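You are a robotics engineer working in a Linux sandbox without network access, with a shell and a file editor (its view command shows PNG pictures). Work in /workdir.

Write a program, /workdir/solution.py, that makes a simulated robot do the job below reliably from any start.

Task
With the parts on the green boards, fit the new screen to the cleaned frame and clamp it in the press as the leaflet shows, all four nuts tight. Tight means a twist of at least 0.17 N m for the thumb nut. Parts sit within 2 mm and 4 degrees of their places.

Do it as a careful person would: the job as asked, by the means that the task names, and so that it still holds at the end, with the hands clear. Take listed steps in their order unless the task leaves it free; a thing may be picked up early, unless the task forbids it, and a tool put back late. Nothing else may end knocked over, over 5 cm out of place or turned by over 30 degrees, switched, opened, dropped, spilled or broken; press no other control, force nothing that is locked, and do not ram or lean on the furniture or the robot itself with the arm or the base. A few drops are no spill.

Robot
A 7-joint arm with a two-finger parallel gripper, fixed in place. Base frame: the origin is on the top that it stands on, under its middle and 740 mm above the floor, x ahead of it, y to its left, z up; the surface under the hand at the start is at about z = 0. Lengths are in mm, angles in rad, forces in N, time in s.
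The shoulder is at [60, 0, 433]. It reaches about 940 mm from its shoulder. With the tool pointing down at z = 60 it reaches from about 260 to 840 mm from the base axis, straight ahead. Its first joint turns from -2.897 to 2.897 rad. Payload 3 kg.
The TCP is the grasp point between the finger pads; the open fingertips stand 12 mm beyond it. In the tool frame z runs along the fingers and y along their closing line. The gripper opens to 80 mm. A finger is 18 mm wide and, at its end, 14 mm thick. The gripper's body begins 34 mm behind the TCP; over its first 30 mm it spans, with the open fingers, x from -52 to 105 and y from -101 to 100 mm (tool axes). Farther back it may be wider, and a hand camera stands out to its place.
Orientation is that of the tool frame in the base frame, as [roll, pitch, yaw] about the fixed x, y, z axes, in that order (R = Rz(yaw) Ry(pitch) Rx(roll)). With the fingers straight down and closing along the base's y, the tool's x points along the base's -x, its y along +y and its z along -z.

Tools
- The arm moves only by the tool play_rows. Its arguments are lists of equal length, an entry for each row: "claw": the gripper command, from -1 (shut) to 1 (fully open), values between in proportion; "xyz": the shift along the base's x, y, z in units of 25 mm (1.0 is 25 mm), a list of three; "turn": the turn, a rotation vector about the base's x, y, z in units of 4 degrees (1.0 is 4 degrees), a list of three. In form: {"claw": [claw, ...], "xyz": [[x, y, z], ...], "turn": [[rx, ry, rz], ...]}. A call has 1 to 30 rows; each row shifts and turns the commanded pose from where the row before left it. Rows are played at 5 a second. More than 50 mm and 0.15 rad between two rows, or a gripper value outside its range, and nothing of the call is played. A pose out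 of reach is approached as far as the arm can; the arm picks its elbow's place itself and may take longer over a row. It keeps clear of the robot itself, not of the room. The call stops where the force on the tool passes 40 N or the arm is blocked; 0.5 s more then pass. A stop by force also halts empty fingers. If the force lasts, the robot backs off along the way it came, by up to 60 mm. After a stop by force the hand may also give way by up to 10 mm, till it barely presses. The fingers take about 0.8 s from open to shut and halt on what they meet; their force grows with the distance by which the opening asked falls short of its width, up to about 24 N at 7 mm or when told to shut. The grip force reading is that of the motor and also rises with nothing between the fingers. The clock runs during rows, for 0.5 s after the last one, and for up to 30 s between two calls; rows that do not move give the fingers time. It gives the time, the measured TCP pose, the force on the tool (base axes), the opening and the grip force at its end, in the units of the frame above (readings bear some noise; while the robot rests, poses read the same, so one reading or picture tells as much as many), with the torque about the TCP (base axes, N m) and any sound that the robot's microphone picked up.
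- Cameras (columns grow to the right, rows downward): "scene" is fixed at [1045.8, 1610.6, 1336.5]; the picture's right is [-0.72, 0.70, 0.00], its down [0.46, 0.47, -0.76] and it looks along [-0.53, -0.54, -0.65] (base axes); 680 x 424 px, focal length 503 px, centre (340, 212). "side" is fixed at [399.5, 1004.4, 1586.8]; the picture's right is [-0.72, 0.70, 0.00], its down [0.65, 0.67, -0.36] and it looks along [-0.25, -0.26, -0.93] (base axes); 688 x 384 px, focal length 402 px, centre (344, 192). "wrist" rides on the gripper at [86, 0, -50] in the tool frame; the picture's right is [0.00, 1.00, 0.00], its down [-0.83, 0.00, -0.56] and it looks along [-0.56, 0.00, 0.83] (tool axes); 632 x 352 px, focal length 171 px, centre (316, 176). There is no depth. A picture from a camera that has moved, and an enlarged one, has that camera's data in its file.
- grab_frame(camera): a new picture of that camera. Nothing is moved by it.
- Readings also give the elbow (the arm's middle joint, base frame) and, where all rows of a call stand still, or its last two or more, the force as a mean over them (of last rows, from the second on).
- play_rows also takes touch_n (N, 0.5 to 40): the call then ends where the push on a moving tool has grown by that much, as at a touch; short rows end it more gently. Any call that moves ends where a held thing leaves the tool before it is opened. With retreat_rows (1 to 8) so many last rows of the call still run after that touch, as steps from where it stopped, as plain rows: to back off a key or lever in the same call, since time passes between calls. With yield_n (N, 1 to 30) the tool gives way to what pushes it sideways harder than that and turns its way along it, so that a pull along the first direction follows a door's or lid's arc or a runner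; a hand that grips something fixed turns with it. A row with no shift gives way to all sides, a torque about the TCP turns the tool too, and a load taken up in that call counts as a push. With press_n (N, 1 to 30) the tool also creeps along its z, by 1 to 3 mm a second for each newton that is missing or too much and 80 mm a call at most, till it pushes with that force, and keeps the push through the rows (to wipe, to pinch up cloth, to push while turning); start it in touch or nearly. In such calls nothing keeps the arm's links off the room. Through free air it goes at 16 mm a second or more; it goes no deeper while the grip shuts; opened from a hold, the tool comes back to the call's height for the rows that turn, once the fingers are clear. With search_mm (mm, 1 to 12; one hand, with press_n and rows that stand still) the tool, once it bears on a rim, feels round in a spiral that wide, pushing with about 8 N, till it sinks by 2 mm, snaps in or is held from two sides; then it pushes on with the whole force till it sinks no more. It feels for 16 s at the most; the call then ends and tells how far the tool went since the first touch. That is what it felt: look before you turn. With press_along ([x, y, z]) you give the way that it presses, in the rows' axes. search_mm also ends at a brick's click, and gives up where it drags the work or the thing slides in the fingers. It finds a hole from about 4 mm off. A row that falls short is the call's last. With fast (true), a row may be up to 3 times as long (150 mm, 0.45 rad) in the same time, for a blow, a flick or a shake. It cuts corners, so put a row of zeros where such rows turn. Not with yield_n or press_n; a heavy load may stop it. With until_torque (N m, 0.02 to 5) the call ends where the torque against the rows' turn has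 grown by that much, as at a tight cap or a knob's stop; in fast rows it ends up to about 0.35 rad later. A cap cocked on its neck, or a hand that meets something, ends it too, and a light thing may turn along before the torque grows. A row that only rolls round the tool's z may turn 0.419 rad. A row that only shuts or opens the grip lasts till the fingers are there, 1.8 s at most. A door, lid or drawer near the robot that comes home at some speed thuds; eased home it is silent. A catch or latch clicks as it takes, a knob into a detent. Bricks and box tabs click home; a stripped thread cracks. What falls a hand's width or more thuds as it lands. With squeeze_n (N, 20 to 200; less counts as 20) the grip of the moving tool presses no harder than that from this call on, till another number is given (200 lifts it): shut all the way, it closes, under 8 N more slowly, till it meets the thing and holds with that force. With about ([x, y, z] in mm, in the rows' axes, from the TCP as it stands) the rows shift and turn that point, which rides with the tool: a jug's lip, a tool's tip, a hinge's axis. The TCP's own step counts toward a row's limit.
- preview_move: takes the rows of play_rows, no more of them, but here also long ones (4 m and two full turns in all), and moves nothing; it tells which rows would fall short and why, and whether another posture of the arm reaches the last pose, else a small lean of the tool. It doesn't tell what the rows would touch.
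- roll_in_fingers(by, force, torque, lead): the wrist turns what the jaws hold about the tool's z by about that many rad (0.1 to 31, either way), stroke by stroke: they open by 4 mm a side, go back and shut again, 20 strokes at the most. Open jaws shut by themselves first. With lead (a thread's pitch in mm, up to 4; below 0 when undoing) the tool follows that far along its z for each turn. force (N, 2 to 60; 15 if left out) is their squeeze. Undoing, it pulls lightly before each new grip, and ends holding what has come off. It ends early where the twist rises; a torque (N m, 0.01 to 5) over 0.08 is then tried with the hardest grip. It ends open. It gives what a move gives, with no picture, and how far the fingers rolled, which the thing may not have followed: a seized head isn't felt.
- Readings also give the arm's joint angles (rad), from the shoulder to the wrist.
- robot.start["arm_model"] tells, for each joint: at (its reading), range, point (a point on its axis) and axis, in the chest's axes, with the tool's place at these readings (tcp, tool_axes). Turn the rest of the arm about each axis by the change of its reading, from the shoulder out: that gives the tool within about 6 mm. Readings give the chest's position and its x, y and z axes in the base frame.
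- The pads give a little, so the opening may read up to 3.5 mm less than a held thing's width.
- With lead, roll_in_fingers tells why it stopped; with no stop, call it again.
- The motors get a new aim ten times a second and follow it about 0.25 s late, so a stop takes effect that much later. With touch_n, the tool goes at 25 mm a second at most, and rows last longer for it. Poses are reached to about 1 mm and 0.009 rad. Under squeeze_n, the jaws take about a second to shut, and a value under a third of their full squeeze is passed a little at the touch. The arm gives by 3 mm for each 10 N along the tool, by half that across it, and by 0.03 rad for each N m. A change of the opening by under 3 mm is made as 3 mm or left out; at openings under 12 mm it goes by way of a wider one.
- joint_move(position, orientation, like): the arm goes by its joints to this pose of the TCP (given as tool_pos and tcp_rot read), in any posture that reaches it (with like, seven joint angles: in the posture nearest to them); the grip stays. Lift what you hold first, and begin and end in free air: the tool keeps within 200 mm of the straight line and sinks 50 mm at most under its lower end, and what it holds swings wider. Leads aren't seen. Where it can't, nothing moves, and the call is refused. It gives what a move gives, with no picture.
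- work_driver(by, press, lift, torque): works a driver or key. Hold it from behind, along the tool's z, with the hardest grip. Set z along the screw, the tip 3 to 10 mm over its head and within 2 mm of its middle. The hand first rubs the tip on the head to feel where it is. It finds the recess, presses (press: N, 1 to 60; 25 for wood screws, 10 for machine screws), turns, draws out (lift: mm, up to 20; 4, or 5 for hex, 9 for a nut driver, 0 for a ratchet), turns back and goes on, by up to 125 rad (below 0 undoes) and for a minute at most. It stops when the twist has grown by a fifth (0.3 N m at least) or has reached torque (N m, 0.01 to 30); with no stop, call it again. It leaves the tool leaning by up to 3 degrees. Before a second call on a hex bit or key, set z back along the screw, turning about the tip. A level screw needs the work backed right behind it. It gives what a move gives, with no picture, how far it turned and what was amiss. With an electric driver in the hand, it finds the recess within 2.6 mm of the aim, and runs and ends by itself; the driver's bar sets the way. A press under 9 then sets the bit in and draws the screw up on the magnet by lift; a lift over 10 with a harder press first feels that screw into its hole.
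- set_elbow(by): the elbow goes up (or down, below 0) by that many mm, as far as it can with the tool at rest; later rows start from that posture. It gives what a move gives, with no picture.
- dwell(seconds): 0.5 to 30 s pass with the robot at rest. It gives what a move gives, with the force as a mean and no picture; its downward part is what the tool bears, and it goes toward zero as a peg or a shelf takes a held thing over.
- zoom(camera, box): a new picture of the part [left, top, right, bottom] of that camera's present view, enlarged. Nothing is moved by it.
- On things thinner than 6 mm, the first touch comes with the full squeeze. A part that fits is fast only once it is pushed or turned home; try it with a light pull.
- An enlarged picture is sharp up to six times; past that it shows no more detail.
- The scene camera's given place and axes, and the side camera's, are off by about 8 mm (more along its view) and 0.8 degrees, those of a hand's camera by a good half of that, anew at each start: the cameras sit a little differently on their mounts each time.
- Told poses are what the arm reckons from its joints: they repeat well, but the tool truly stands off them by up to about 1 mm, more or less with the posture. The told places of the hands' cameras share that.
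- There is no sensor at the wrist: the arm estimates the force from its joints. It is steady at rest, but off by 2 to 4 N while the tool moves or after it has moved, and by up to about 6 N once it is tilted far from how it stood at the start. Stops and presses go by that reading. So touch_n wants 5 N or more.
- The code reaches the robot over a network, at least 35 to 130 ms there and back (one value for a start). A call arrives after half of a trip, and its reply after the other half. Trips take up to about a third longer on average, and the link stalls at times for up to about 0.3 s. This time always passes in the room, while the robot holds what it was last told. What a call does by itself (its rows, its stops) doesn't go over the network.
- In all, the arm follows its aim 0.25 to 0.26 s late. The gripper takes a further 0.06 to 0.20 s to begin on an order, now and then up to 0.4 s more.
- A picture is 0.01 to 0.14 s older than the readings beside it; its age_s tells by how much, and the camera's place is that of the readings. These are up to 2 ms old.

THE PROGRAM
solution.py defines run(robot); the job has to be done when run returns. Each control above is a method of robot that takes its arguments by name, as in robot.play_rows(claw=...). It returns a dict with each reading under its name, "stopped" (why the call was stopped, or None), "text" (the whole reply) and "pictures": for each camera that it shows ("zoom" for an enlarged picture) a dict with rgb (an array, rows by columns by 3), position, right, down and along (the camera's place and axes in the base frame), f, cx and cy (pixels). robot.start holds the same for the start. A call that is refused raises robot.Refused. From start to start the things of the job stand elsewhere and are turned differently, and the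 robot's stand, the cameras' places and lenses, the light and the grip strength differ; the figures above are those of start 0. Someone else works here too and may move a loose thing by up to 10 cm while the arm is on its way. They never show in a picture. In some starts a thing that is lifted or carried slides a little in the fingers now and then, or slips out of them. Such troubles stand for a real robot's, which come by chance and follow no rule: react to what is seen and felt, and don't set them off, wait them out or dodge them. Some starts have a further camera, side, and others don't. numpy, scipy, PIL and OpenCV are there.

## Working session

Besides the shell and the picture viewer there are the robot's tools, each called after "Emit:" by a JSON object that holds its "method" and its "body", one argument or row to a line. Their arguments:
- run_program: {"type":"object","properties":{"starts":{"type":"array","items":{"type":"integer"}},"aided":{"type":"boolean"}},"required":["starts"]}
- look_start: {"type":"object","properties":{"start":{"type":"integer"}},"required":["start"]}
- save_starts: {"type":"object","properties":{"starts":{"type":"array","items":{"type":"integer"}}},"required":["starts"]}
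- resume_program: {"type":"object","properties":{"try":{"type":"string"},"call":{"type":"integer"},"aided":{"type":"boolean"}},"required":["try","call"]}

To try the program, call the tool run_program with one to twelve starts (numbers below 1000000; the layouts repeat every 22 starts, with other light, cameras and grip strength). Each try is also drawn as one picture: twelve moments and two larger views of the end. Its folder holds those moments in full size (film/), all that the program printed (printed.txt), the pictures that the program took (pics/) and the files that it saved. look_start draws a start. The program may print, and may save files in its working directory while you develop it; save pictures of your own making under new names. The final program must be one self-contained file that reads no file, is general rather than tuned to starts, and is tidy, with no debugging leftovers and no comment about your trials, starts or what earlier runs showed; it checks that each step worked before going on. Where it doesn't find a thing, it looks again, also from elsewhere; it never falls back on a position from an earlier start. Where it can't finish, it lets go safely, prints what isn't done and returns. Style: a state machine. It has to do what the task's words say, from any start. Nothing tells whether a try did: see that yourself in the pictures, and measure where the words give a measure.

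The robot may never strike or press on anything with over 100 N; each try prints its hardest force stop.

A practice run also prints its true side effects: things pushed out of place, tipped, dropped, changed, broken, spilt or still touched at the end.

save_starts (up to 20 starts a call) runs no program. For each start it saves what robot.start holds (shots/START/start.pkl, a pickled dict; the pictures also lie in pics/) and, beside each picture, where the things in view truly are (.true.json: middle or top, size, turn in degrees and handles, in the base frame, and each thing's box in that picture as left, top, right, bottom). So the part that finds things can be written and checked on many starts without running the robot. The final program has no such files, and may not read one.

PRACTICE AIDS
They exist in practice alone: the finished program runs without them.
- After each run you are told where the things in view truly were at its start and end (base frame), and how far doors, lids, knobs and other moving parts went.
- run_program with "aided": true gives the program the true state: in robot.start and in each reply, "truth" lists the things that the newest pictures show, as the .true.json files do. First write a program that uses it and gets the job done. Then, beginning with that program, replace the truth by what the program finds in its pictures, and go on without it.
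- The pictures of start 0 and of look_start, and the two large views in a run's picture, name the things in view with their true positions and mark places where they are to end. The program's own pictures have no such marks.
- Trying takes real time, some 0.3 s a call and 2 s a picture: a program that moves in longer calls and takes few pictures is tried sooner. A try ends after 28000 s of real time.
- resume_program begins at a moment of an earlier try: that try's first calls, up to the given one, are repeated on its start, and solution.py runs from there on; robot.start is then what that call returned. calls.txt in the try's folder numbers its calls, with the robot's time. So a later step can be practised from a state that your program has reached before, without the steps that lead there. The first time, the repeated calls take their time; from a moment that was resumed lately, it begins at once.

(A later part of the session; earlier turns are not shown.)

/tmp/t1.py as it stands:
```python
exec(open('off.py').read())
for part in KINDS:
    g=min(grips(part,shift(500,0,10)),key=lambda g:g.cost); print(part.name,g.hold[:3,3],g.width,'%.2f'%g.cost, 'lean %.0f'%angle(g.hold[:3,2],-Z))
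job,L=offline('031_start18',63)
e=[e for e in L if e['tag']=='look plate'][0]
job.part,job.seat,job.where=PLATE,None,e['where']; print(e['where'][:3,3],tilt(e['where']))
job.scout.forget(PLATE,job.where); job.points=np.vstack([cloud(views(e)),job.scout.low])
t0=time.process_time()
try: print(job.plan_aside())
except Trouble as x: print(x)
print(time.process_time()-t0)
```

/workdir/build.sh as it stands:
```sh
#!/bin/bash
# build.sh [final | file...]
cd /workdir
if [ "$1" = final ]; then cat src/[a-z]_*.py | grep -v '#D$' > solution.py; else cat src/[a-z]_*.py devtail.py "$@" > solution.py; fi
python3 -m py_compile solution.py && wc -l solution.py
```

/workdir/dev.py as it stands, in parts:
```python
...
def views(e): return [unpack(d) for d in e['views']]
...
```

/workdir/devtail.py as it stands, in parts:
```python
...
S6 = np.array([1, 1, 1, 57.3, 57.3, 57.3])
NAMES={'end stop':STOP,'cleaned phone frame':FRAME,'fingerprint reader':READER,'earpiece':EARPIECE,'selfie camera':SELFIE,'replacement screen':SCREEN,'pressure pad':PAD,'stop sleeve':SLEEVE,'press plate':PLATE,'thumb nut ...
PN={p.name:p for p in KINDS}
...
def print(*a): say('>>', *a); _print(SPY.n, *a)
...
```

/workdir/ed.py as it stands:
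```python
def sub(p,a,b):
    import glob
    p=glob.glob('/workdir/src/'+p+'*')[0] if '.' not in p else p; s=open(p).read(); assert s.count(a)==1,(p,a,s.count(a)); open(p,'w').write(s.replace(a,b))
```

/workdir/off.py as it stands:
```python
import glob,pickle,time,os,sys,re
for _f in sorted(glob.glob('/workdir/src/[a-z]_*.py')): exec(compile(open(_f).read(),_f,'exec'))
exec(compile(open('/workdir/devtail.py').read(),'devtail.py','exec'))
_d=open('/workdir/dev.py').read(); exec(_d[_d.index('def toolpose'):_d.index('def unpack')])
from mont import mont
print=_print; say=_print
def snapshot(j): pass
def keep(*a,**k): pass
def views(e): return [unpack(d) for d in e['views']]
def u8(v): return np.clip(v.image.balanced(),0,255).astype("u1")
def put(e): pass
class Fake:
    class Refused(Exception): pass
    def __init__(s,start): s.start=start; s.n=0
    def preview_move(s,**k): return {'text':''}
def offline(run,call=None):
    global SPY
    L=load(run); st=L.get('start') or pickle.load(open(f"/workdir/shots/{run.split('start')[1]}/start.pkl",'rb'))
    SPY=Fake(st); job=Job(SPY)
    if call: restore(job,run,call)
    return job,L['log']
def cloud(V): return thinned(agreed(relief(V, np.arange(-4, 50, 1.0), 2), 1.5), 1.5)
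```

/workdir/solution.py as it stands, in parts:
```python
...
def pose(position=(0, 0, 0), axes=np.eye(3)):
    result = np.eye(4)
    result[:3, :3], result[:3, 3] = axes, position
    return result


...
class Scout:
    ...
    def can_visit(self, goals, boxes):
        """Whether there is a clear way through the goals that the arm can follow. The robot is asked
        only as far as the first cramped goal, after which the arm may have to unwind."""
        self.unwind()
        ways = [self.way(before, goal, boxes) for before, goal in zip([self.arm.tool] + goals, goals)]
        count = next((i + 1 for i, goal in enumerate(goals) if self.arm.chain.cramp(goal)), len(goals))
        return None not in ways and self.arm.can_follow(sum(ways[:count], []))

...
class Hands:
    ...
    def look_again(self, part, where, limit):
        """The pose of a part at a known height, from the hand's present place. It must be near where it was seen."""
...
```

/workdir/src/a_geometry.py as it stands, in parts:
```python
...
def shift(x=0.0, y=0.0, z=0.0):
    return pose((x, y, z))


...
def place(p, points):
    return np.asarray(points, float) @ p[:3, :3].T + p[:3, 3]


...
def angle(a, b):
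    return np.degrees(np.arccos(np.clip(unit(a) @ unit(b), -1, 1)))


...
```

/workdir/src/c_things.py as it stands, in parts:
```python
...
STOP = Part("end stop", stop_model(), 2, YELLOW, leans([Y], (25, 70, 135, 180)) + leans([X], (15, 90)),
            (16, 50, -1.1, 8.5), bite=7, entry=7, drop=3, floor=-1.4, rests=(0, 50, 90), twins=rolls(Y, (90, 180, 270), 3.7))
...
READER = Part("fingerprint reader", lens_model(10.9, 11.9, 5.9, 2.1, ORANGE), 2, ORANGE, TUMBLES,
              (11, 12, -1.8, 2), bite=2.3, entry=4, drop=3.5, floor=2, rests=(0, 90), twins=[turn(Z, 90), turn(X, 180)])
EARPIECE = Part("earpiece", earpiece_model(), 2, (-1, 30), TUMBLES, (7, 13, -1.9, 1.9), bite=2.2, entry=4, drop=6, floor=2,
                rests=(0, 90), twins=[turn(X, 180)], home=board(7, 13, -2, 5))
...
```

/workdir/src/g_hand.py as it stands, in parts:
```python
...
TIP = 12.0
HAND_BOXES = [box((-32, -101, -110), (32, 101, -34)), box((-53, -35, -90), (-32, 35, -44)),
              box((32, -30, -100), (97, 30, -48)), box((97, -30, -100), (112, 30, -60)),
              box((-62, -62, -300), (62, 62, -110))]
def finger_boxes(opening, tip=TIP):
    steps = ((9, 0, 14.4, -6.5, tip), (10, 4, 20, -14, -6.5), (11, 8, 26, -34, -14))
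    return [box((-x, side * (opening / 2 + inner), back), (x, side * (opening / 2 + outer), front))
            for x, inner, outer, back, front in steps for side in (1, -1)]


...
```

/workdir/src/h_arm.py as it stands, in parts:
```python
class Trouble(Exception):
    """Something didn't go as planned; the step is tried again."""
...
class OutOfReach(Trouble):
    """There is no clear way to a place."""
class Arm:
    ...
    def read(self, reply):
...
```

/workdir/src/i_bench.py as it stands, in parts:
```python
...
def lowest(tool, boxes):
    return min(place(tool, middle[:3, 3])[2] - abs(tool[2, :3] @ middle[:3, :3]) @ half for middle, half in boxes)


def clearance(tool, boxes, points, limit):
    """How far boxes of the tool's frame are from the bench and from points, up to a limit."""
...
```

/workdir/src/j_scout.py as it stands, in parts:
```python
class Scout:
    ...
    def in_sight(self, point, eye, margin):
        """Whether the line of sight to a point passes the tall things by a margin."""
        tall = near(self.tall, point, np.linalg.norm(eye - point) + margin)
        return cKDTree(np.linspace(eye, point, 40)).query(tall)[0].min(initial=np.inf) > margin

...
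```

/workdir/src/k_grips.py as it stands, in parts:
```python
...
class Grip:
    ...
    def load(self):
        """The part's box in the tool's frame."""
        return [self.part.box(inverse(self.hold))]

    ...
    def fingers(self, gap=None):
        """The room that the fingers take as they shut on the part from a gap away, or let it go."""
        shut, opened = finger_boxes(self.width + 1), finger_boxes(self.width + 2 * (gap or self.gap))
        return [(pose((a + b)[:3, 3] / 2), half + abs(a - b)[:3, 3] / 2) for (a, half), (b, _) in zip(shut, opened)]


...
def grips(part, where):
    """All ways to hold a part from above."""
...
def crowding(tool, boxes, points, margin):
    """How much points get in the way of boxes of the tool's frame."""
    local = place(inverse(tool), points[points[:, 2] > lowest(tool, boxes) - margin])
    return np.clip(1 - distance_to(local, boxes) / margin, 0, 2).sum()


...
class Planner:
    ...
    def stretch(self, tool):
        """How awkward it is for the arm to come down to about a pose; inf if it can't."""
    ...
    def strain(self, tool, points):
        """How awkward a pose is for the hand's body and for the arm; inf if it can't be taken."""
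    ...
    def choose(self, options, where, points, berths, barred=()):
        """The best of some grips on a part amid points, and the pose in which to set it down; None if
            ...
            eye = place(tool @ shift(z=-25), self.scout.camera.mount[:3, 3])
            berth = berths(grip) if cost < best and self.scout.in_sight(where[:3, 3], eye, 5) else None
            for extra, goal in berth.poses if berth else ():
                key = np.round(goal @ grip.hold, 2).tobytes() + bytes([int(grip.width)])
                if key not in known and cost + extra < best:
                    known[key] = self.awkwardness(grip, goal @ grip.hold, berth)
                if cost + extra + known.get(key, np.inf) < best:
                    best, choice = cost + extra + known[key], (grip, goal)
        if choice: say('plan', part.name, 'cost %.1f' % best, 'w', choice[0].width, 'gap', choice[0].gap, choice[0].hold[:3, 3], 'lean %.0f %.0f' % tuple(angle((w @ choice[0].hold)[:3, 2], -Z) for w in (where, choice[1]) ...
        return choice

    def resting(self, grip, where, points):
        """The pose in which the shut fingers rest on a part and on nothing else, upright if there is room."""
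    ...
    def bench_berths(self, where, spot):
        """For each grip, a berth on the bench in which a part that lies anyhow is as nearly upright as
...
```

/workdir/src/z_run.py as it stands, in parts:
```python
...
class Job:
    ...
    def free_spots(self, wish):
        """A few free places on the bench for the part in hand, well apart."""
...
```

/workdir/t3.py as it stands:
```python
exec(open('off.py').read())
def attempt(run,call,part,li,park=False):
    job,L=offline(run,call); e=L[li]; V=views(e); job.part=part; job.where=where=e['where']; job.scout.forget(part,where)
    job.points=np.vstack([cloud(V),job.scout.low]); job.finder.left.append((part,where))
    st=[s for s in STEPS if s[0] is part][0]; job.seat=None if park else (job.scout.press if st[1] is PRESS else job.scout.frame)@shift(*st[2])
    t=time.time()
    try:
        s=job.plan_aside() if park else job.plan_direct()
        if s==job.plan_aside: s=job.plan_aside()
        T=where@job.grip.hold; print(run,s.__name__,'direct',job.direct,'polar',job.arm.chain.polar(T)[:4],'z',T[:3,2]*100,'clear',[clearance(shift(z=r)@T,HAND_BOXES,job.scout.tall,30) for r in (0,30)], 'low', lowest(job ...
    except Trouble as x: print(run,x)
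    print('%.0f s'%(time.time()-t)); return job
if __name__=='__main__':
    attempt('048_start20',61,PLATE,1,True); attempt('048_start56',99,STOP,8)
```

```bash
cd /workdir; cat > t4.py <<'E'
exec(open('t3.py').read().split("if __name__")[0])
job,L=offline('048_start56',99)
part=STOP; e=L[8]; where=e['where']; pts=np.vstack([cloud(views(e)),job.scout.low]); job.part=part; job.where=where
G=[g for g in grips(part,where) if g.width==50 and abs(g.hold[:3,3]-(9.8,0,14.7)).max()<.1]
for g in G:
    T=where@g.hold; print(g.cost, lowest(T,g.fingers()), place(where,part.points)[:,2].min(), job.planner.strain(T,pts), job.scout.in_sight(where[:3,3],place(T@shift(z=-25),job.camera.mount[:3,3]),5))
for spot in job.free_spots(where[:3,3]):
    print(spot[:3,3], job.planner.choose(G,where,pts,job.planner.bench_berths(where,spot)))
E
python3 t4.py; grep -n "mount" devtail.py | head -3 | cut -c1-100; for s in 46 47 49 57 58 59 63 21 30 39; do echo == $s; grep -v "gauge\|felt where\|in state pick\|examine finger\|plan finger\|  pre \|  at \|shut\|slide\|hand \|above\|leads\|REFUSED\|STEP\|thumb\|press?" runs/048_start$s/said.txt | awk '$1<345' | grep -v "examine.*belief 0.[4-9]" | cut -c1-150 | head -40; done
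```

```text
4.6994504156580295 9.364984368083839 1.1694382867727704 inf True
5.6994504156580295 9.36518476459306 1.1694382867727704 inf True
4.740813278555725 8.763247504755169 1.1694382867727704 inf True
5.740813278555725 8.763447901264389 1.1694382867727704 inf True
4.6994504156580295 9.36498436808384 1.1694382867727704 inf True
5.6994504156580295 9.365184764593062 1.1694382867727704 inf True
4.740813278555725 8.763247504755174 1.1694382867727704 inf True
5.740813278555725 8.763447901264396 1.1694382867727704 inf True
[340.6 349.6   0.0] None
[289.7 400.5   0.0] None
[383.3 154.5   0.0] None
[289.8 298.6   0.0] None
[213.3 391.9   0.0] None
62:    SNAPS.append(dict(call=SPY.n, claw=job.arm.claw, press=sc.press, frame=sc.frame, strangers=nm
68:    job.arm.claw = st['claw']; sc.press, sc.tall, sc.low, sc.fitted = st['press'], st['tall'], st
== 46
  43 L1   survey 15
  60 L1   press [294.8 404.9  12.1] 90.02632422627018
  67 L2   plan plate cost 1.2 w 22 gap 4 [ 0.1 -1.0 11.1] lean 7 8
  68 L2     spot [210.3 215.9 -12.1] tilt 0
  83 L3     down [ 0.5 -0.1  0.2] [ 0.9 -1.8  0.2]
  98 L4   around [347.2 727.4  29.2] 6
 106 L4     unwound [ 0.7 -0.1 -0.0  2.7 -0.0  0.5  0.2]
 108 L5   plan end stop cost 0.0 w 16 gap 4 [ 0.0  0.0 13.5] lean 0 0
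 129 L7     down False [ 0.2 -0.0  0.4  0.3 -0.2 -0.0] [ 1.0 -0.5  3.2]
 141 L7   check end stop [-0.0  0.3  0.4 -0.2  0.4  0.0] belief 0.78 T[,0.2,-0.0,,0.4] t0 y0
 149 L9   plan end stop cost 0.0 w 16 gap 4 [-0.0 -0.0 13.5] lean 0 0
 172 L11    down False [-0.0 -0.2  0.5 -0.2  0.0 -0.0] [-0.6 -2.7  3.5]
 185 L11  check end stop [-0.1 -0.6  0.4  0.1  0.5 -0.1] belief 0.77 T[0.2,0.3,0.4] t0 y0
 193 L13  plan frame cost 0.2 w 60 gap 4 [-0.0  0.0 12.3] lean 0 0
 222 L15    down False [ 0.0 -0.2  0.3 -0.0  0.0  0.2] [ 2.9 -0.1  2.1]
 232 L15  check frame [ 0.1 -0.0  0.4  0.1 -0.1  0.1] belief 0.75 T[,0.2,,0.1,-0.4] t0 y179
 276 L18    unwound [ 0.3 -0.1  0.0  2.7  0.0  0.5 -0.2]
 298 L20    unwound [-0.1 -0.1 -0.0  2.7  0.0  0.5  0.4]
 321 L22    unwound [-0.1 -0.1  0.0  2.7 -0.0  0.5 -0.7]
 326 L22    unwound [ 0.3 -0.1  0.0  2.7 -0.0  0.5 -0.2]
== 47
  47 L1   survey 16
  64 L1   press [295.1 505.1  12.4] 89.90081234605633
  72 L2   plan plate cost 2.3 w 22 gap 4 [ 0.0  0.0 11.2] lean 16 16
  73 L2     spot [ 96.7 307.7 -12.4] tilt 0
  87 L3     down [1.4 1.1 0.4] [-1.2 -0.9  3.3]
 100 L4   around [260.5 795.2  29.1] 5
 107 L5   plan end stop cost 0.1 w 50 gap 4 [-0.0  0.0 13.5] lean 0 0
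 112 L6   >> Trouble: the end stop isn't where it was
 120 L6   examine end stop [315.1 202.2  13.8] -> [318.6 186.7   3.0] tilt 9 belief 0.11 T[83.4,21.3,11.0] t0 y-54
 139 L8   around [315.1 202.2   0.0] 9
 147 L9   plan end stop cost 1.7 w 16 gap 4 [-0.0 -0.0 16.3] lean 0 0
 170 L11    down True [-0.2 -0.1 -0.2 -0.2  0.2 -0.0] [ 0.5 -0.6  1.2]
 183 L11  check end stop [ 0.2 -0.2  0.2  0.2  0.1  0.0] belief 0.81 T[,0.0,-0.2,,0.1] t0 y0
 191 L12    unwound [ 1.1 -0.1  0.1  2.7  0.0  0.5  0.1]
 200 L14  plan end stop cost 15.4 w 50 gap 4 [-9.2  0.0  8.2] lean 38 2
 201 L14    spot [-42.9 211.7 -12.4] tilt 50
 215 L15    down [-0.7 -0.4  0.2] [-2.0 -0.1  1.5]
 225 L16  plan end stop cost 2.8 w 50 gap 4 [-2.6  0.0 13.3] lean 35 15
 242 L18    down False [-0.3  0.2  0.9 -0.0  0.1  0.2] [-2.3 -2.0  3.0]
 254 L18  check end stop [ 0.1  0.5  0.1  0.1 -0.3  0.1] belief 0.76 T[-0.2,,0.1,,0.1] t0 y0
 261 L20  plan frame cost 0.8 w 60 gap 4 [-0.0  0.0 12.3] lean 0 0
 287 L22    down False [ 0.3 -0.1  0.0 -0.1 -0.1  0.3] [-2.8 -1.4  4.0]
 297 L22  check frame [ 0.4 -0.4 -0.1 -0.0 -0.2  0.3] belief 0.74 T[-0.1,-0.1,-0.7] t0 y-179
 319 L23    unwound [ 1.1 -0.1  0.1  2.7  0.0  0.5 -2.0]
== 49
  47 L1   survey 16
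  64 L1   press [493.6 148.1  12.1] 44.92751027006327
  71 L1   examine plate [636.1 415.8  16.2] -> [645.8 415.8   3.8] tilt 0 belief 0.12 T[,,61.2,-103.8,,,26.2] t1 y-20
  78 L3   plan plate cost 0.1 w 22 gap 4 [ 0.0 -0.0 11.2] lean 0 0
  79 L3     spot [116.3 180.1 -12.1] tilt 0
  93 L4     down [0.5 0.2 0.3] [-0.6  0.2  4.9]
 114 L5   around [705.9 312.0  29.6] 9
 122 L6   plan end stop cost 0.3 w 16 gap 4 [-0.0 -0.0 13.5] lean 3 0
 143 L8     down True [ 0.6 -0.3  0.4  0.0  0.1 -0.1] [3.8 0.2 2.1]
 155 L8   check end stop [ 0.4 -0.4  0.3  0.0  0.2 -0.2] belief 0.59 T[0.8,0.2,0.4] t0 y0
 162 L10  plan end stop cost 3.4 w 50 gap 4 [ 1.9  0.0 17.2] lean 8 8
 167 L11  >> Trouble: the end stop isn't where it was
 175 L12  plan end stop cost 27.9 w 9.6 gap 4 [-10.4  -6.0   3.7] lean 0 0
 176 L12    spot [ 37.8 288.1 -12.1] tilt 90
 194 L13    down [-0.3  0.1  0.3] [0.8 0.8 4.6]
 211 L15  plan end stop cost 15.2 w 50 gap 4 [-9.2  0.0  8.2] lean 38 2
 212 L15    spot [181.8 300.1 -12.1] tilt 50
 227 L16    down [ 0.7 -0.4  0.1] [-0.1 -1.5  5.4]
 237 L17  plan end stop cost 2.6 w 50 gap 4 [-1.2  0.0 12.7] lean 43 8
 260 L19    down True [-0.3  0.3  0.7 -0.1 -0.1  0.0] [0.6 0.1 1.3]
 272 L19  check end stop [-0.0 -0.7  0.4 -0.1  0.6  0.1] belief 0.64 T[1.0,0.6,0.4] t0 y0
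 279 L21  plan frame cost 1.1 w 60 gap 4 [-0.0  0.0 12.3] lean 0 0
 306 L23    down False [ 0.5 -0.1  0.1  0.0  0.0  0.1] [ 2.0 -0.6  3.2]
 316 L23  check frame [-0.6  0.1  0.7  0.1  0.2 -0.1] belief 0.80 T[,1.4,-0.1,-0.4] t0 y-179
 336 L24    unwound [ 0.4 -0.1  0.1  2.7  0.0  0.5 -1.9]
== 57
  44 L1   survey 16
  61 L1   press [295.5 605.1  12.7] 89.98650089121972
  71 L2   plan plate cost 2.7 w 22 gap 4 [-2.3  1.5  6.2] lean 15 16
  72 L2     spot [  2.8 313.4 -12.7] tilt 0
  92 L3     down [0.0 0.1 0.9] [0.7 0.4 1.5]
 105 L4   around [217.8 807.6  30.0] 4
 113 L5   plan end stop cost 0.5 w 16 gap 4 [-0.0 -0.0 13.5] lean 0 0
 135 L7     down False [-0.2 -0.0  0.2  0.0  0.1  0.1] [4.4 2.0 3.0]
 147 L7   check end stop [0.1 0.1 0.3 0.2 0.4 0.2] belief 0.79 T[-0.5,-0.3,-0.2] t0 y0
 154 L9   plan end stop cost 4.0 w 16 gap 4 [-0.0 -0.0 16.3] lean 0 0
 175 L11    down False [ 0.2  0.3  0.2  0.3  0.1 -0.2] [0.4 0.7 3.5]
 187 L11  check end stop [ 0.2 -0.2  0.2  0.1  0.3 -0.0] belief 0.78 T[-0.6,,0.0,-0.2] t0 y0
 195 L13  plan frame cost 0.3 w 60 gap 4 [-0.0  0.0 12.3] lean 0 0
 216 L15    down False [-0.1 -0.1  0.1  0.1 -0.1 -0.1] [ 2.3 -0.3  4.6]
 226 L15  check frame [-0.1 -0.4  0.6 -0.1 -0.1 -0.3] belief 0.79 T[-0.5,-0.1,-1.0] t0 y-179
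== 58
  45 L1   survey 16
  62 L1   press [566.0 289.9  12.4] 44.985907952252646
  69 L2   plan plate cost 5.9 w 22 gap 4 [-2.2  6.2 10.0] lean 35 35
  70 L2     spot [ 42.8 246.9 -12.4] tilt 0
  87 L3     down [ 0.8 -0.8  1.1] [ 1.3 -0.8  1.9]
  96 L4   around [726.0 537.2  29.9] 3
 104 L5   plan end stop cost 1.6 w 16 gap 2 [-0.0 -0.0 13.5] lean 0 0
 128 L7     down False [-0.2 -0.6  0.1  0.1  0.2 -0.0] [ 0.8 -0.6  2.5]
 141 L7   check end stop [-0.4 -0.2  0.3  0.1  0.4  0.1] belief 0.68 T[-0.6,,0.4,,0.1] t0 y0
 148 L9   plan end stop cost 0.0 w 16 gap 4 [ 0.0  0.0 13.5] lean 0 0
 176 L11    down False [-0.0  0.2  0.3  0.1  0.1 -0.0] [-1.5 -2.7  2.4]
 188 L11  check end stop [ 0.3  0.3  0.5  0.0 -0.5 -0.1] belief 0.75 T[-0.3,,0.7,,0.1] t0 y0
 195 L13  plan frame cost 1.4 w 60 gap 4 [-1.6  0.0 11.4] lean 8 8
 217 L15    down False [ 0.3  0.2  0.0  0.0 -0.1  0.1] [ 1.6 -1.5  2.2]
 227 L15  check frame [ 0.1  0.6  0.4 -0.2  0.3 -0.1] belief 0.68 T[,0.0,,1.1,-0.7] t0 y-179
 289 L20    unwound [ 1.0 -0.1  0.1  2.7  0.0  0.5 -2.2]
== 59
  48 L1   survey 16
  65 L1   press [565.7 148.5  12.3] 44.99670243528397
  72 L2   plan plate cost 0.3 w 22 gap 4 [ 0.0 -0.0 11.2] lean 6 0
  73 L2     spot [ 85.8 241.9 -12.3] tilt 0
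  90 L3     down [0.0 0.2 0.3] [-0.5 -0.9 -0.7]
 112 L4   around [513.5 244.6  22.8] 9
 120 L5   plan end stop cost 0.0 w 16 gap 4 [ 0.0  0.0 13.5] lean 0 0
 148 L7     down False [-0.4  0.4  0.2 -0.1  0.3  0.0] [-0.4 -0.7  2.9]
 161 L7   check end stop [-0.4 -0.1 -0.3 -0.3  0.2  0.0] belief 0.77 T[-0.3,-0.2,,0.2] t0 y0
 168 L9   plan end stop cost 2.3 w 50 gap 4 [ 3.2 -0.0 12.4] lean 8 8
 198 L11    down True [-1.7 -0.7 -0.3 -0.1  0.3  0.2] [3.3 1.4 1.8]
 210 L11  check end stop [0.6 0.4 0.7 0.1 0.9 0.2] belief 0.84 T[-0.0,-0.9,,0.2] t0 y0
 218 L13  plan frame cost 0.2 w 60 gap 4 [-0.0  0.0 12.3] lean 0 0
 245 L15    down False [-0.1  0.2 -0.1 -0.0 -0.1 -0.1] [0.9 0.1 2.7]
 255 L15  check frame [-0.3 -0.1  0.6  0.0  0.0 -0.2] belief 0.79 T[,0.3,-0.5,-0.6] t0 y-179
 280 L17    unwound [-0.4 -0.1  0.0  2.7  0.0  0.5 -2.2]
 316 L20    unwound [-0.2 -0.1 -0.1  2.7 -0.0  0.5  0.2]
== 63
  44 L1   survey 16
  61 L1   press [ 219.1 -565.4   12.6] -45.074919687581136
  68 L2   plan plate cost 4.9 w 22 gap 4 [-1.1  1.0  9.7] lean 35 35
  69 L2     spot [ 20.6 195.9 -12.6] tilt 0
  85 L3     down [-0.5 -0.7  0.8] [-1.6  3.2 -2.4]
  98 L4   around [ 390.4 -779.7   30.1] 5
 105 L5   plan end stop cost 0.0 w 16 gap 4 [ 0.0  0.0 13.5] lean 0 0
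 131 L7     down False [-0.3  0.0 -0.0  0.0  0.1 -0.4] [-2.2 -1.3  4.8]
 143 L7   check end stop [-0.2  0.3 -0.1  0.1 -0.3 -0.3] belief 0.77 T[,0.1,,0.0,-0.1] t0 y0
 150 L9   plan end stop cost 1.4 w 50 gap 2 [ 0.0 -0.0 13.5] lean 0 0
 168 L11    down False [ 0.3  0.0  0.2 -0.0 -0.1 -0.3] [-3.1  2.1  4.3]
 180 L11  check end stop [ 0.1  0.1 -0.1  0.1 -0.3 -0.4] belief 0.76 T[,0.6,-0.1,-0.1] t0 y0
 187 L13  plan frame cost 1.9 w 60 gap 4 [-11.7   0.0  11.2] lean 8 8
 208 L15    down False [ 0.6 -0.2 -0.3  0.1  0.1  0.1] [-1.2  0.2  2.8]
 218 L15  check frame [0.4 0.4 0.8 0.2 0.2 0.2] belief 0.78 T[,0.9,-0.6,-0.9] t0 y-179
 244 L17    spot [-209.0   27.9  -12.6] tilt 0
 268 L19    spot [-209.0   27.9  -12.6] tilt 0
 292 L21    spot [-209.0   27.9  -12.6] tilt 0
 316 L23    spot [-209.0   27.9  -12.6] tilt 0
 340 L25    spot [-209.0   27.9  -12.6] tilt 0
== 21
  44 L1   survey 16
  61 L1   press [600.7 254.4  12.7] 44.80450571613354
  70 L2   plan plate cost 0.4 w 22 gap 4 [-0.0 -0.0 11.2] lean 8 0
  71 L2     spot [ 52.4 236.9 -12.7] tilt 0
  85 L3     down [-0.4  0.1  1.4] [0.4 2.0 0.4]
  98 L4   around [777.4 341.9  27.5] 5
 105 L5   plan end stop cost 0.1 w 16 gap 4 [ 0.0  0.0 13.5] lean 0 0
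 126 L7     down False [-0.5 -0.0 -0.3 -0.1  0.4  0.1] [2.3 0.4 2.0]
 139 L7   check end stop [-0.4  0.7 -0.5  0.2 -0.5  0.0] belief 0.69 T[,0.8,-0.3,-0.2] t0 y0
 146 L9   plan end stop cost 0.7 w 16 gap 4 [-0.0 -0.0 13.5] lean 10 0
 172 L11    down True [ 0.1 -0.2  0.6 -0.2 -0.3  0.3] [-1.5 -1.6  6.5]
 184 L11  check end stop [ 0.5 -0.2  0.1 -0.2 -0.4  0.0] belief 0.74 T[-0.3,,0.4,-0.2] t0 y0
 192 L13  plan frame cost 0.2 w 60 gap 4 [-0.0  0.0 12.3] lean 0 0
 211 L15    down False [-0.4 -0.5 -0.0  0.0 -0.0 -0.1] [1.0 1.6 4.5]
 221 L15  check frame [-0.5 -0.4  0.7 -0.0  0.5  0.2] belief 0.76 T[,0.3,-0.4,-1.0] t0 y-179
== 30
  47 L1   survey 16
  64 L1   press [295.3 504.9  12.5] 89.95705968399407
  71 L2   plan plate cost 3.5 w 22 gap 4 [-0.7 -0.5 10.5] lean 26 26
  72 L2     spot [108.6 236.3 -12.5] tilt 0
  85 L3     down [ 0.4 -0.4  0.6] [ 1.8 -0.1  0.7]
  98 L4   around [381.0 779.5  29.5] 5
 105 L5   plan end stop cost 0.0 w 16 gap 4 [ 0.0  0.0 13.5] lean 0 0
 124 L7     down False [ 0.2 -0.2  0.0 -0.1  0.5 -0.0] [0.4 1.0 3.7]
 137 L7   check end stop [-0.2 -0.2 -0.1 -0.1  0.2 -0.1] belief 0.76 T[-0.2,-0.1,,0.0] t0 y0
 144 L9   plan end stop cost 0.1 w 50 gap 4 [-0.0  0.0 13.5] lean 0 0
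 171 L11    down False [ 0.2 -0.2 -0.1  0.0  0.3 -0.3] [-0.1  0.7  3.6]
 183 L11  check end stop [ 0.3 -0.3 -0.2  0.0 -1.4 -0.2] belief 0.77 T[-0.3,,0.2,,0.0] t0 y0
 190 L13  plan frame cost 0.7 w 60 gap 4 [-0.0  0.0 12.3] lean 0 0
 207 L15    down False [ 0.2  0.1  0.1 -0.1 -0.0 -0.0] [0.5 2.1 1.3]
 217 L15  check frame [ 0.3  0.1  0.3  0.0 -0.0  0.0] belief 0.81 T[-0.3,,0.1,-0.8] t0 y-179
 274 L20    unwound [ 0.4 -0.1 -0.1  2.7 -0.0  0.5  0.8]
 322 L24    unwound [ 0.1 -0.1  0.1  2.7 -0.0  0.5 -2.3]
== 39
  45 L1   survey 16
  62 L1   press [294.9 504.8  12.1] 89.92656325058564
  69 L2   plan plate cost 3.5 w 22 gap 4 [-0.9  0.4  6.1] lean 26 26
  70 L2     spot [106.9 289.7 -12.1] tilt 0
  84 L3     down [ 0.7  0.5 -0.3] [ 1.2 -0.6  5.8]
  98 L4   around [290.5 802.1  27.7] 5
 105 L5   plan end stop cost 2.7 w 50 gap 4 [ 0.0 -0.0 14.9] lean 0 0
 120 L6     unwound [ 0.8 -0.1  0.1  2.7  0.0  0.5 -2.4]
 126 L7     down False [ 0.1 -0.2  0.0 -0.1  0.1 -0.1] [ 0.4 -0.2  1.2]
 138 L7   check end stop [ 0.1  0.5  0.1  0.2  0.6 -0.0] belief 0.80 T[0.2,0.1,0.4] t0 y0
 145 L9   plan end stop cost 0.0 w 16 gap 4 [ 0.0  0.0 13.5] lean 0 0
 173 L11    down False [-0.2  0.2  0.1  0.0  0.2 -0.0] [0.1 0.3 1.9]
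 185 L11  check end stop [-0.2  0.2  0.1 -0.1  0.2 -0.0] belief 0.79 T[0.1,0.4,0.4] t0 y0
 192 L13  plan frame cost 0.2 w 60 gap 4 [-0.0  0.0 12.3] lean 0 0
 218 L15    down False [ 0.3  0.1  0.3 -0.1 -0.0 -0.1] [-0.5 -0.1  1.9]
 228 L15  check frame [ 0.0 -0.3 -0.0 -0.0 -0.0  0.2] belief 0.73 T[,0.1,,1.2,-0.4] t0 y-179
 251 L17    spot [ 57.5 109.7 -12.1] tilt 0
 272 L19    spot [ 57.5 109.7 -12.1] tilt 0
 292 L21    spot [ 57.5 109.7 -12.1] tilt 0
 312 L23    spot [ 57.5 109.7 -12.1] tilt 0
 332 L25    spot [ 57.5 109.7 -12.1] tilt 0
```

```bash
cd /workdir; cat > e_.py <<'E'
from ed import sub
sub('k_', '''        if any(clearance(shift(z=rise) @ tool, HAND_BOXES, tall, room) < room for rise, room in ((0, 6), (30, 8))):
            return np.inf
        crowded = crowding(tool, HAND_BOXES, points, 6)
        return np.inf if crowded > 12 else crowded / 4 + self.stretch(tool)
''', '''        room = clearance(shift(z=30) @ tool, HAND_BOXES, tall, 16)
        if room < 8 or clearance(tool, HAND_BOXES, tall, 6) < 6:
            return np.inf
        crowded = crowding(tool, HAND_BOXES, points, 6)
        return np.inf if crowded > 12 else crowded / 4 + (16 - room) / 6 + self.stretch(tool)
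''')
sub('z_', '''        self.tries += 4 if isinstance(trouble, Blocked) else 1''', '''        self.tries += 4 if isinstance(trouble, Blocked) else 3 if isinstance(trouble, OutOfReach) else 1''')
sub('z_', '''        raise Trouble(f"there is no way to take hold''', '''        raise OutOfReach(f"there is no way to take hold''')
E
python3 e_.py; cat > t4.py <<'E'
exec(open('t3.py').read().split("if __name__")[0])
for run in sys.argv[1:]:
    L=load(run,()); 
    for name,part in (('fingerprint reader',READER),('earpiece',EARPIECE)):
        tags=[e['tag'] for e in L['log']]
        if 'look '+name not in tags: continue
        li=tags.index('look '+name); call=load(run,('look '+name,))['log'][li]['call']
        job=attempt(run,call,part,li)
        R=job.planner.resting(job.grip,job.where,job.points); top=place(job.where,(0,0,part.high[2]))
        print('   resting: tip-top',place(R,(0,0,TIP))-top,'lowest-top %.2f'%(lowest(R,finger_boxes(0))-top[2]),'lean %.0f'%angle(R[:3,2],-Z))
E
(python3 t4.py 048_start46 048_start47 048_start49 048_start57 048_start21 > o1.txt 2>&1 &
python3 t4.py 048_start58 048_start59 048_start63 048_start30 048_start39 > o2.txt 2>&1; wait); cut -c1-170 o1.txt o2.txt
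```

```text
plan fingerprint reader cost 1.5 w 11 gap 4 [-0.0 -0.0 11.7] lean 0 0
048_start46 pick direct True polar [  4.5 271.5  18.7  87.2] z [  -0.0   -0.0 -100.0] clear [np.float64(30.0), np.float64(30.0)] low -0.3000000000000007
1 s
   resting: tip-top [-0.0 -0.0  0.0] lowest-top 0.00 lean 0
plan fingerprint reader cost 1.9 w 12 gap 4 [-0.0  0.0 11.7] lean 0 0
048_start47 pick direct True polar [ 54.3 348.2  18.5  69.0] z [   0.0   -0.0 -100.0] clear [np.float64(26.051257248061972), np.float64(26.050975597241575)] low -0.300000
2 s
   resting: tip-top [ 0.0 -0.0  0.0] lowest-top 0.00 lean 0
plan fingerprint reader cost 1.6 w 12 gap 4 [-0.0  0.0 11.7] lean 0 0
048_start49 pick direct True polar [ 30.9 385.0  13.6 116.5] z [   0.0   -0.0 -100.0] clear [np.float64(30.0), np.float64(30.0)] low -0.3000000000000007
1 s
   resting: tip-top [ 0.0 -0.0  0.0] lowest-top 0.00 lean 0
plan fingerprint reader cost 2.6 w 11 gap 4 [-0.0 -0.0 11.7] lean 0 0
048_start57 pick direct True polar [ 78.2 650.1  14.1 114.6] z [   0.0   -0.0 -100.0] clear [np.float64(30.0), np.float64(30.0)] low -0.3000000000000007
1 s
   resting: tip-top [ 0.0 -0.0  0.0] lowest-top 0.00 lean 0
plan fingerprint reader cost 5.8 w 12 gap 4 [-4.0  0.0 12.6] lean 0 0
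048_start21 pick direct True polar [ -2.4 485.1  20.6 -26.6] z [   0.0   -0.0 -100.0] clear [np.float64(7.376699245828322), np.float64(20.100127647608513)] low 0.61999999
2 s
   resting: tip-top [ 3.5 -1.9  0.0] lowest-top 0.00 lean 0
plan earpiece cost 2.5 w 7 gap 4 [-0.0 -0.0 12.1] lean 0 0
048_start21 pick direct True polar [ 28.2 345.1  28.8 106.4] z [   0.0   -0.0 -100.0] clear [np.float64(30.0), np.float64(30.0)] low 0.1399999999999988
4 s
   resting: tip-top [ 0.0 -0.0  0.0] lowest-top 0.00 lean 0
plan fingerprint reader cost 4.0 w 11 gap 4 [-0.0 -0.0 11.7] lean 0 0
048_start58 pick direct True polar [ 61.6 297.1  14.1 156.1] z [   0.0   -0.0 -100.0] clear [np.float64(11.328449735387409), np.float64(11.328323639315983)] low -0.300000
2 s
   resting: tip-top [ 0.0 -0.0  0.0] lowest-top 0.00 lean 0
plan fingerprint reader cost 1.6 w 11 gap 4 [ 0.0  0.0 11.7] lean 0 0
048_start59 pick direct True polar [-15.3 369.9  18.6  77.3] z [  -0.0   -0.0 -100.0] clear [np.float64(30.0), np.float64(30.0)] low -0.3000000000000007
1 s
   resting: tip-top [-0.0 -0.0  0.0] lowest-top 0.00 lean 0
plan fingerprint reader cost 11.5 w 15.536087062764159 gap 2 [ 2.6  1.5 13.2] lean 16 16
  spot [-209.0   27.9  -12.6] tilt 0
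048_start63 pick direct False polar [-80.6 202.5  15.1 161.8] z [  4.2  27.2 -96.1] clear [np.float64(11.95560761273851), np.float64(11.620301769135141)] low -0.795572186
15 s
   resting: tip-top [0.8 5.4 2.5] lowest-top -0.00 lean 16
plan fingerprint reader cost 2.4 w 11 gap 4 [ 0.0  2.0 11.7] lean 0 0
048_start30 pick direct True polar [ 16.9 337.0  18.5  95.5] z [   0.0   -0.0 -100.0] clear [np.float64(14.496740049664977), np.float64(24.43869140245127)] low -0.3000000
2 s
   resting: tip-top [-0.8  1.8  0.0] lowest-top 0.00 lean 0
plan fingerprint reader cost 12.9 w 15.873506473629428 gap 2 [ 2.6 -2.6 13.1] lean 16 16
  spot [ 57.5 109.7 -12.1] tilt 0
048_start39 pick direct False polar [ 61.5 637.5  14.6 -57.9] z [-27.5  -1.7 -96.1] clear [np.float64(30.0), np.float64(30.0)] low -0.9365340548895809
4 s
   resting: tip-top [1.1 0.1 2.0] lowest-top -0.48 lean 16
```

```bash
cd /workdir; cat > e_.py <<'E'
from ed import sub
sub('m_', '''        if abs(height) > 2.5:
            raise Trouble(f"the {grip.part.name} isn't felt where it was seen")
        return self.look_again(grip.part, shift(z=height) @ where, 2.5)
''', '''        return self.look_again(grip.part, shift(z=height * (abs(height) < 2.5)) @ where, 2.5)
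''')
sub('m_', '''"""Learns the height of a thin part by touching its top, and gives its pose."""''', '''"""Learns the height of a thin part by touching its top, and gives its pose. A height far from
        the one that was seen is taken to be that of something else."""''')
sub('j_', '''    def can_visit(''', '''    def can_visit(''')
E
python3 e_.py; sed -i 's/^CAP, CPUCAP = .*/CAP, CPUCAP = 1800, 1400/' devtail.py; ./build.sh; cp -r src old/src_049; sed -n '/def gauge(self/,/def reach_for/p' solution.py
```

```text
2543 solution.py
    def gauge(self, grip, where, points):
        """Learns the height of a thin part by touching its top, and gives its pose. A height far from
        the one that was seen is taken to be that of something else."""
        arm, hover, resting = self.arm, self.arm.tool, self.planner.resting(grip, where, points)
        arm.set_opening(0)
        arm.move(shift(z=5) @ resting)
        height = arm.sound(resting)
        say('  gauge %.2f' % height, 'lean %.0f' % angle(resting[:3, 2], -Z), truth_of(grip.part, where))  #D
        arm.move(hover)
        arm.set_opening(grip.width + 2 * grip.gap)
        return self.look_again(grip.part, shift(z=height * (abs(height) < 2.5)) @ where, 2.5)

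    def reach_for(self, grip, where):
```

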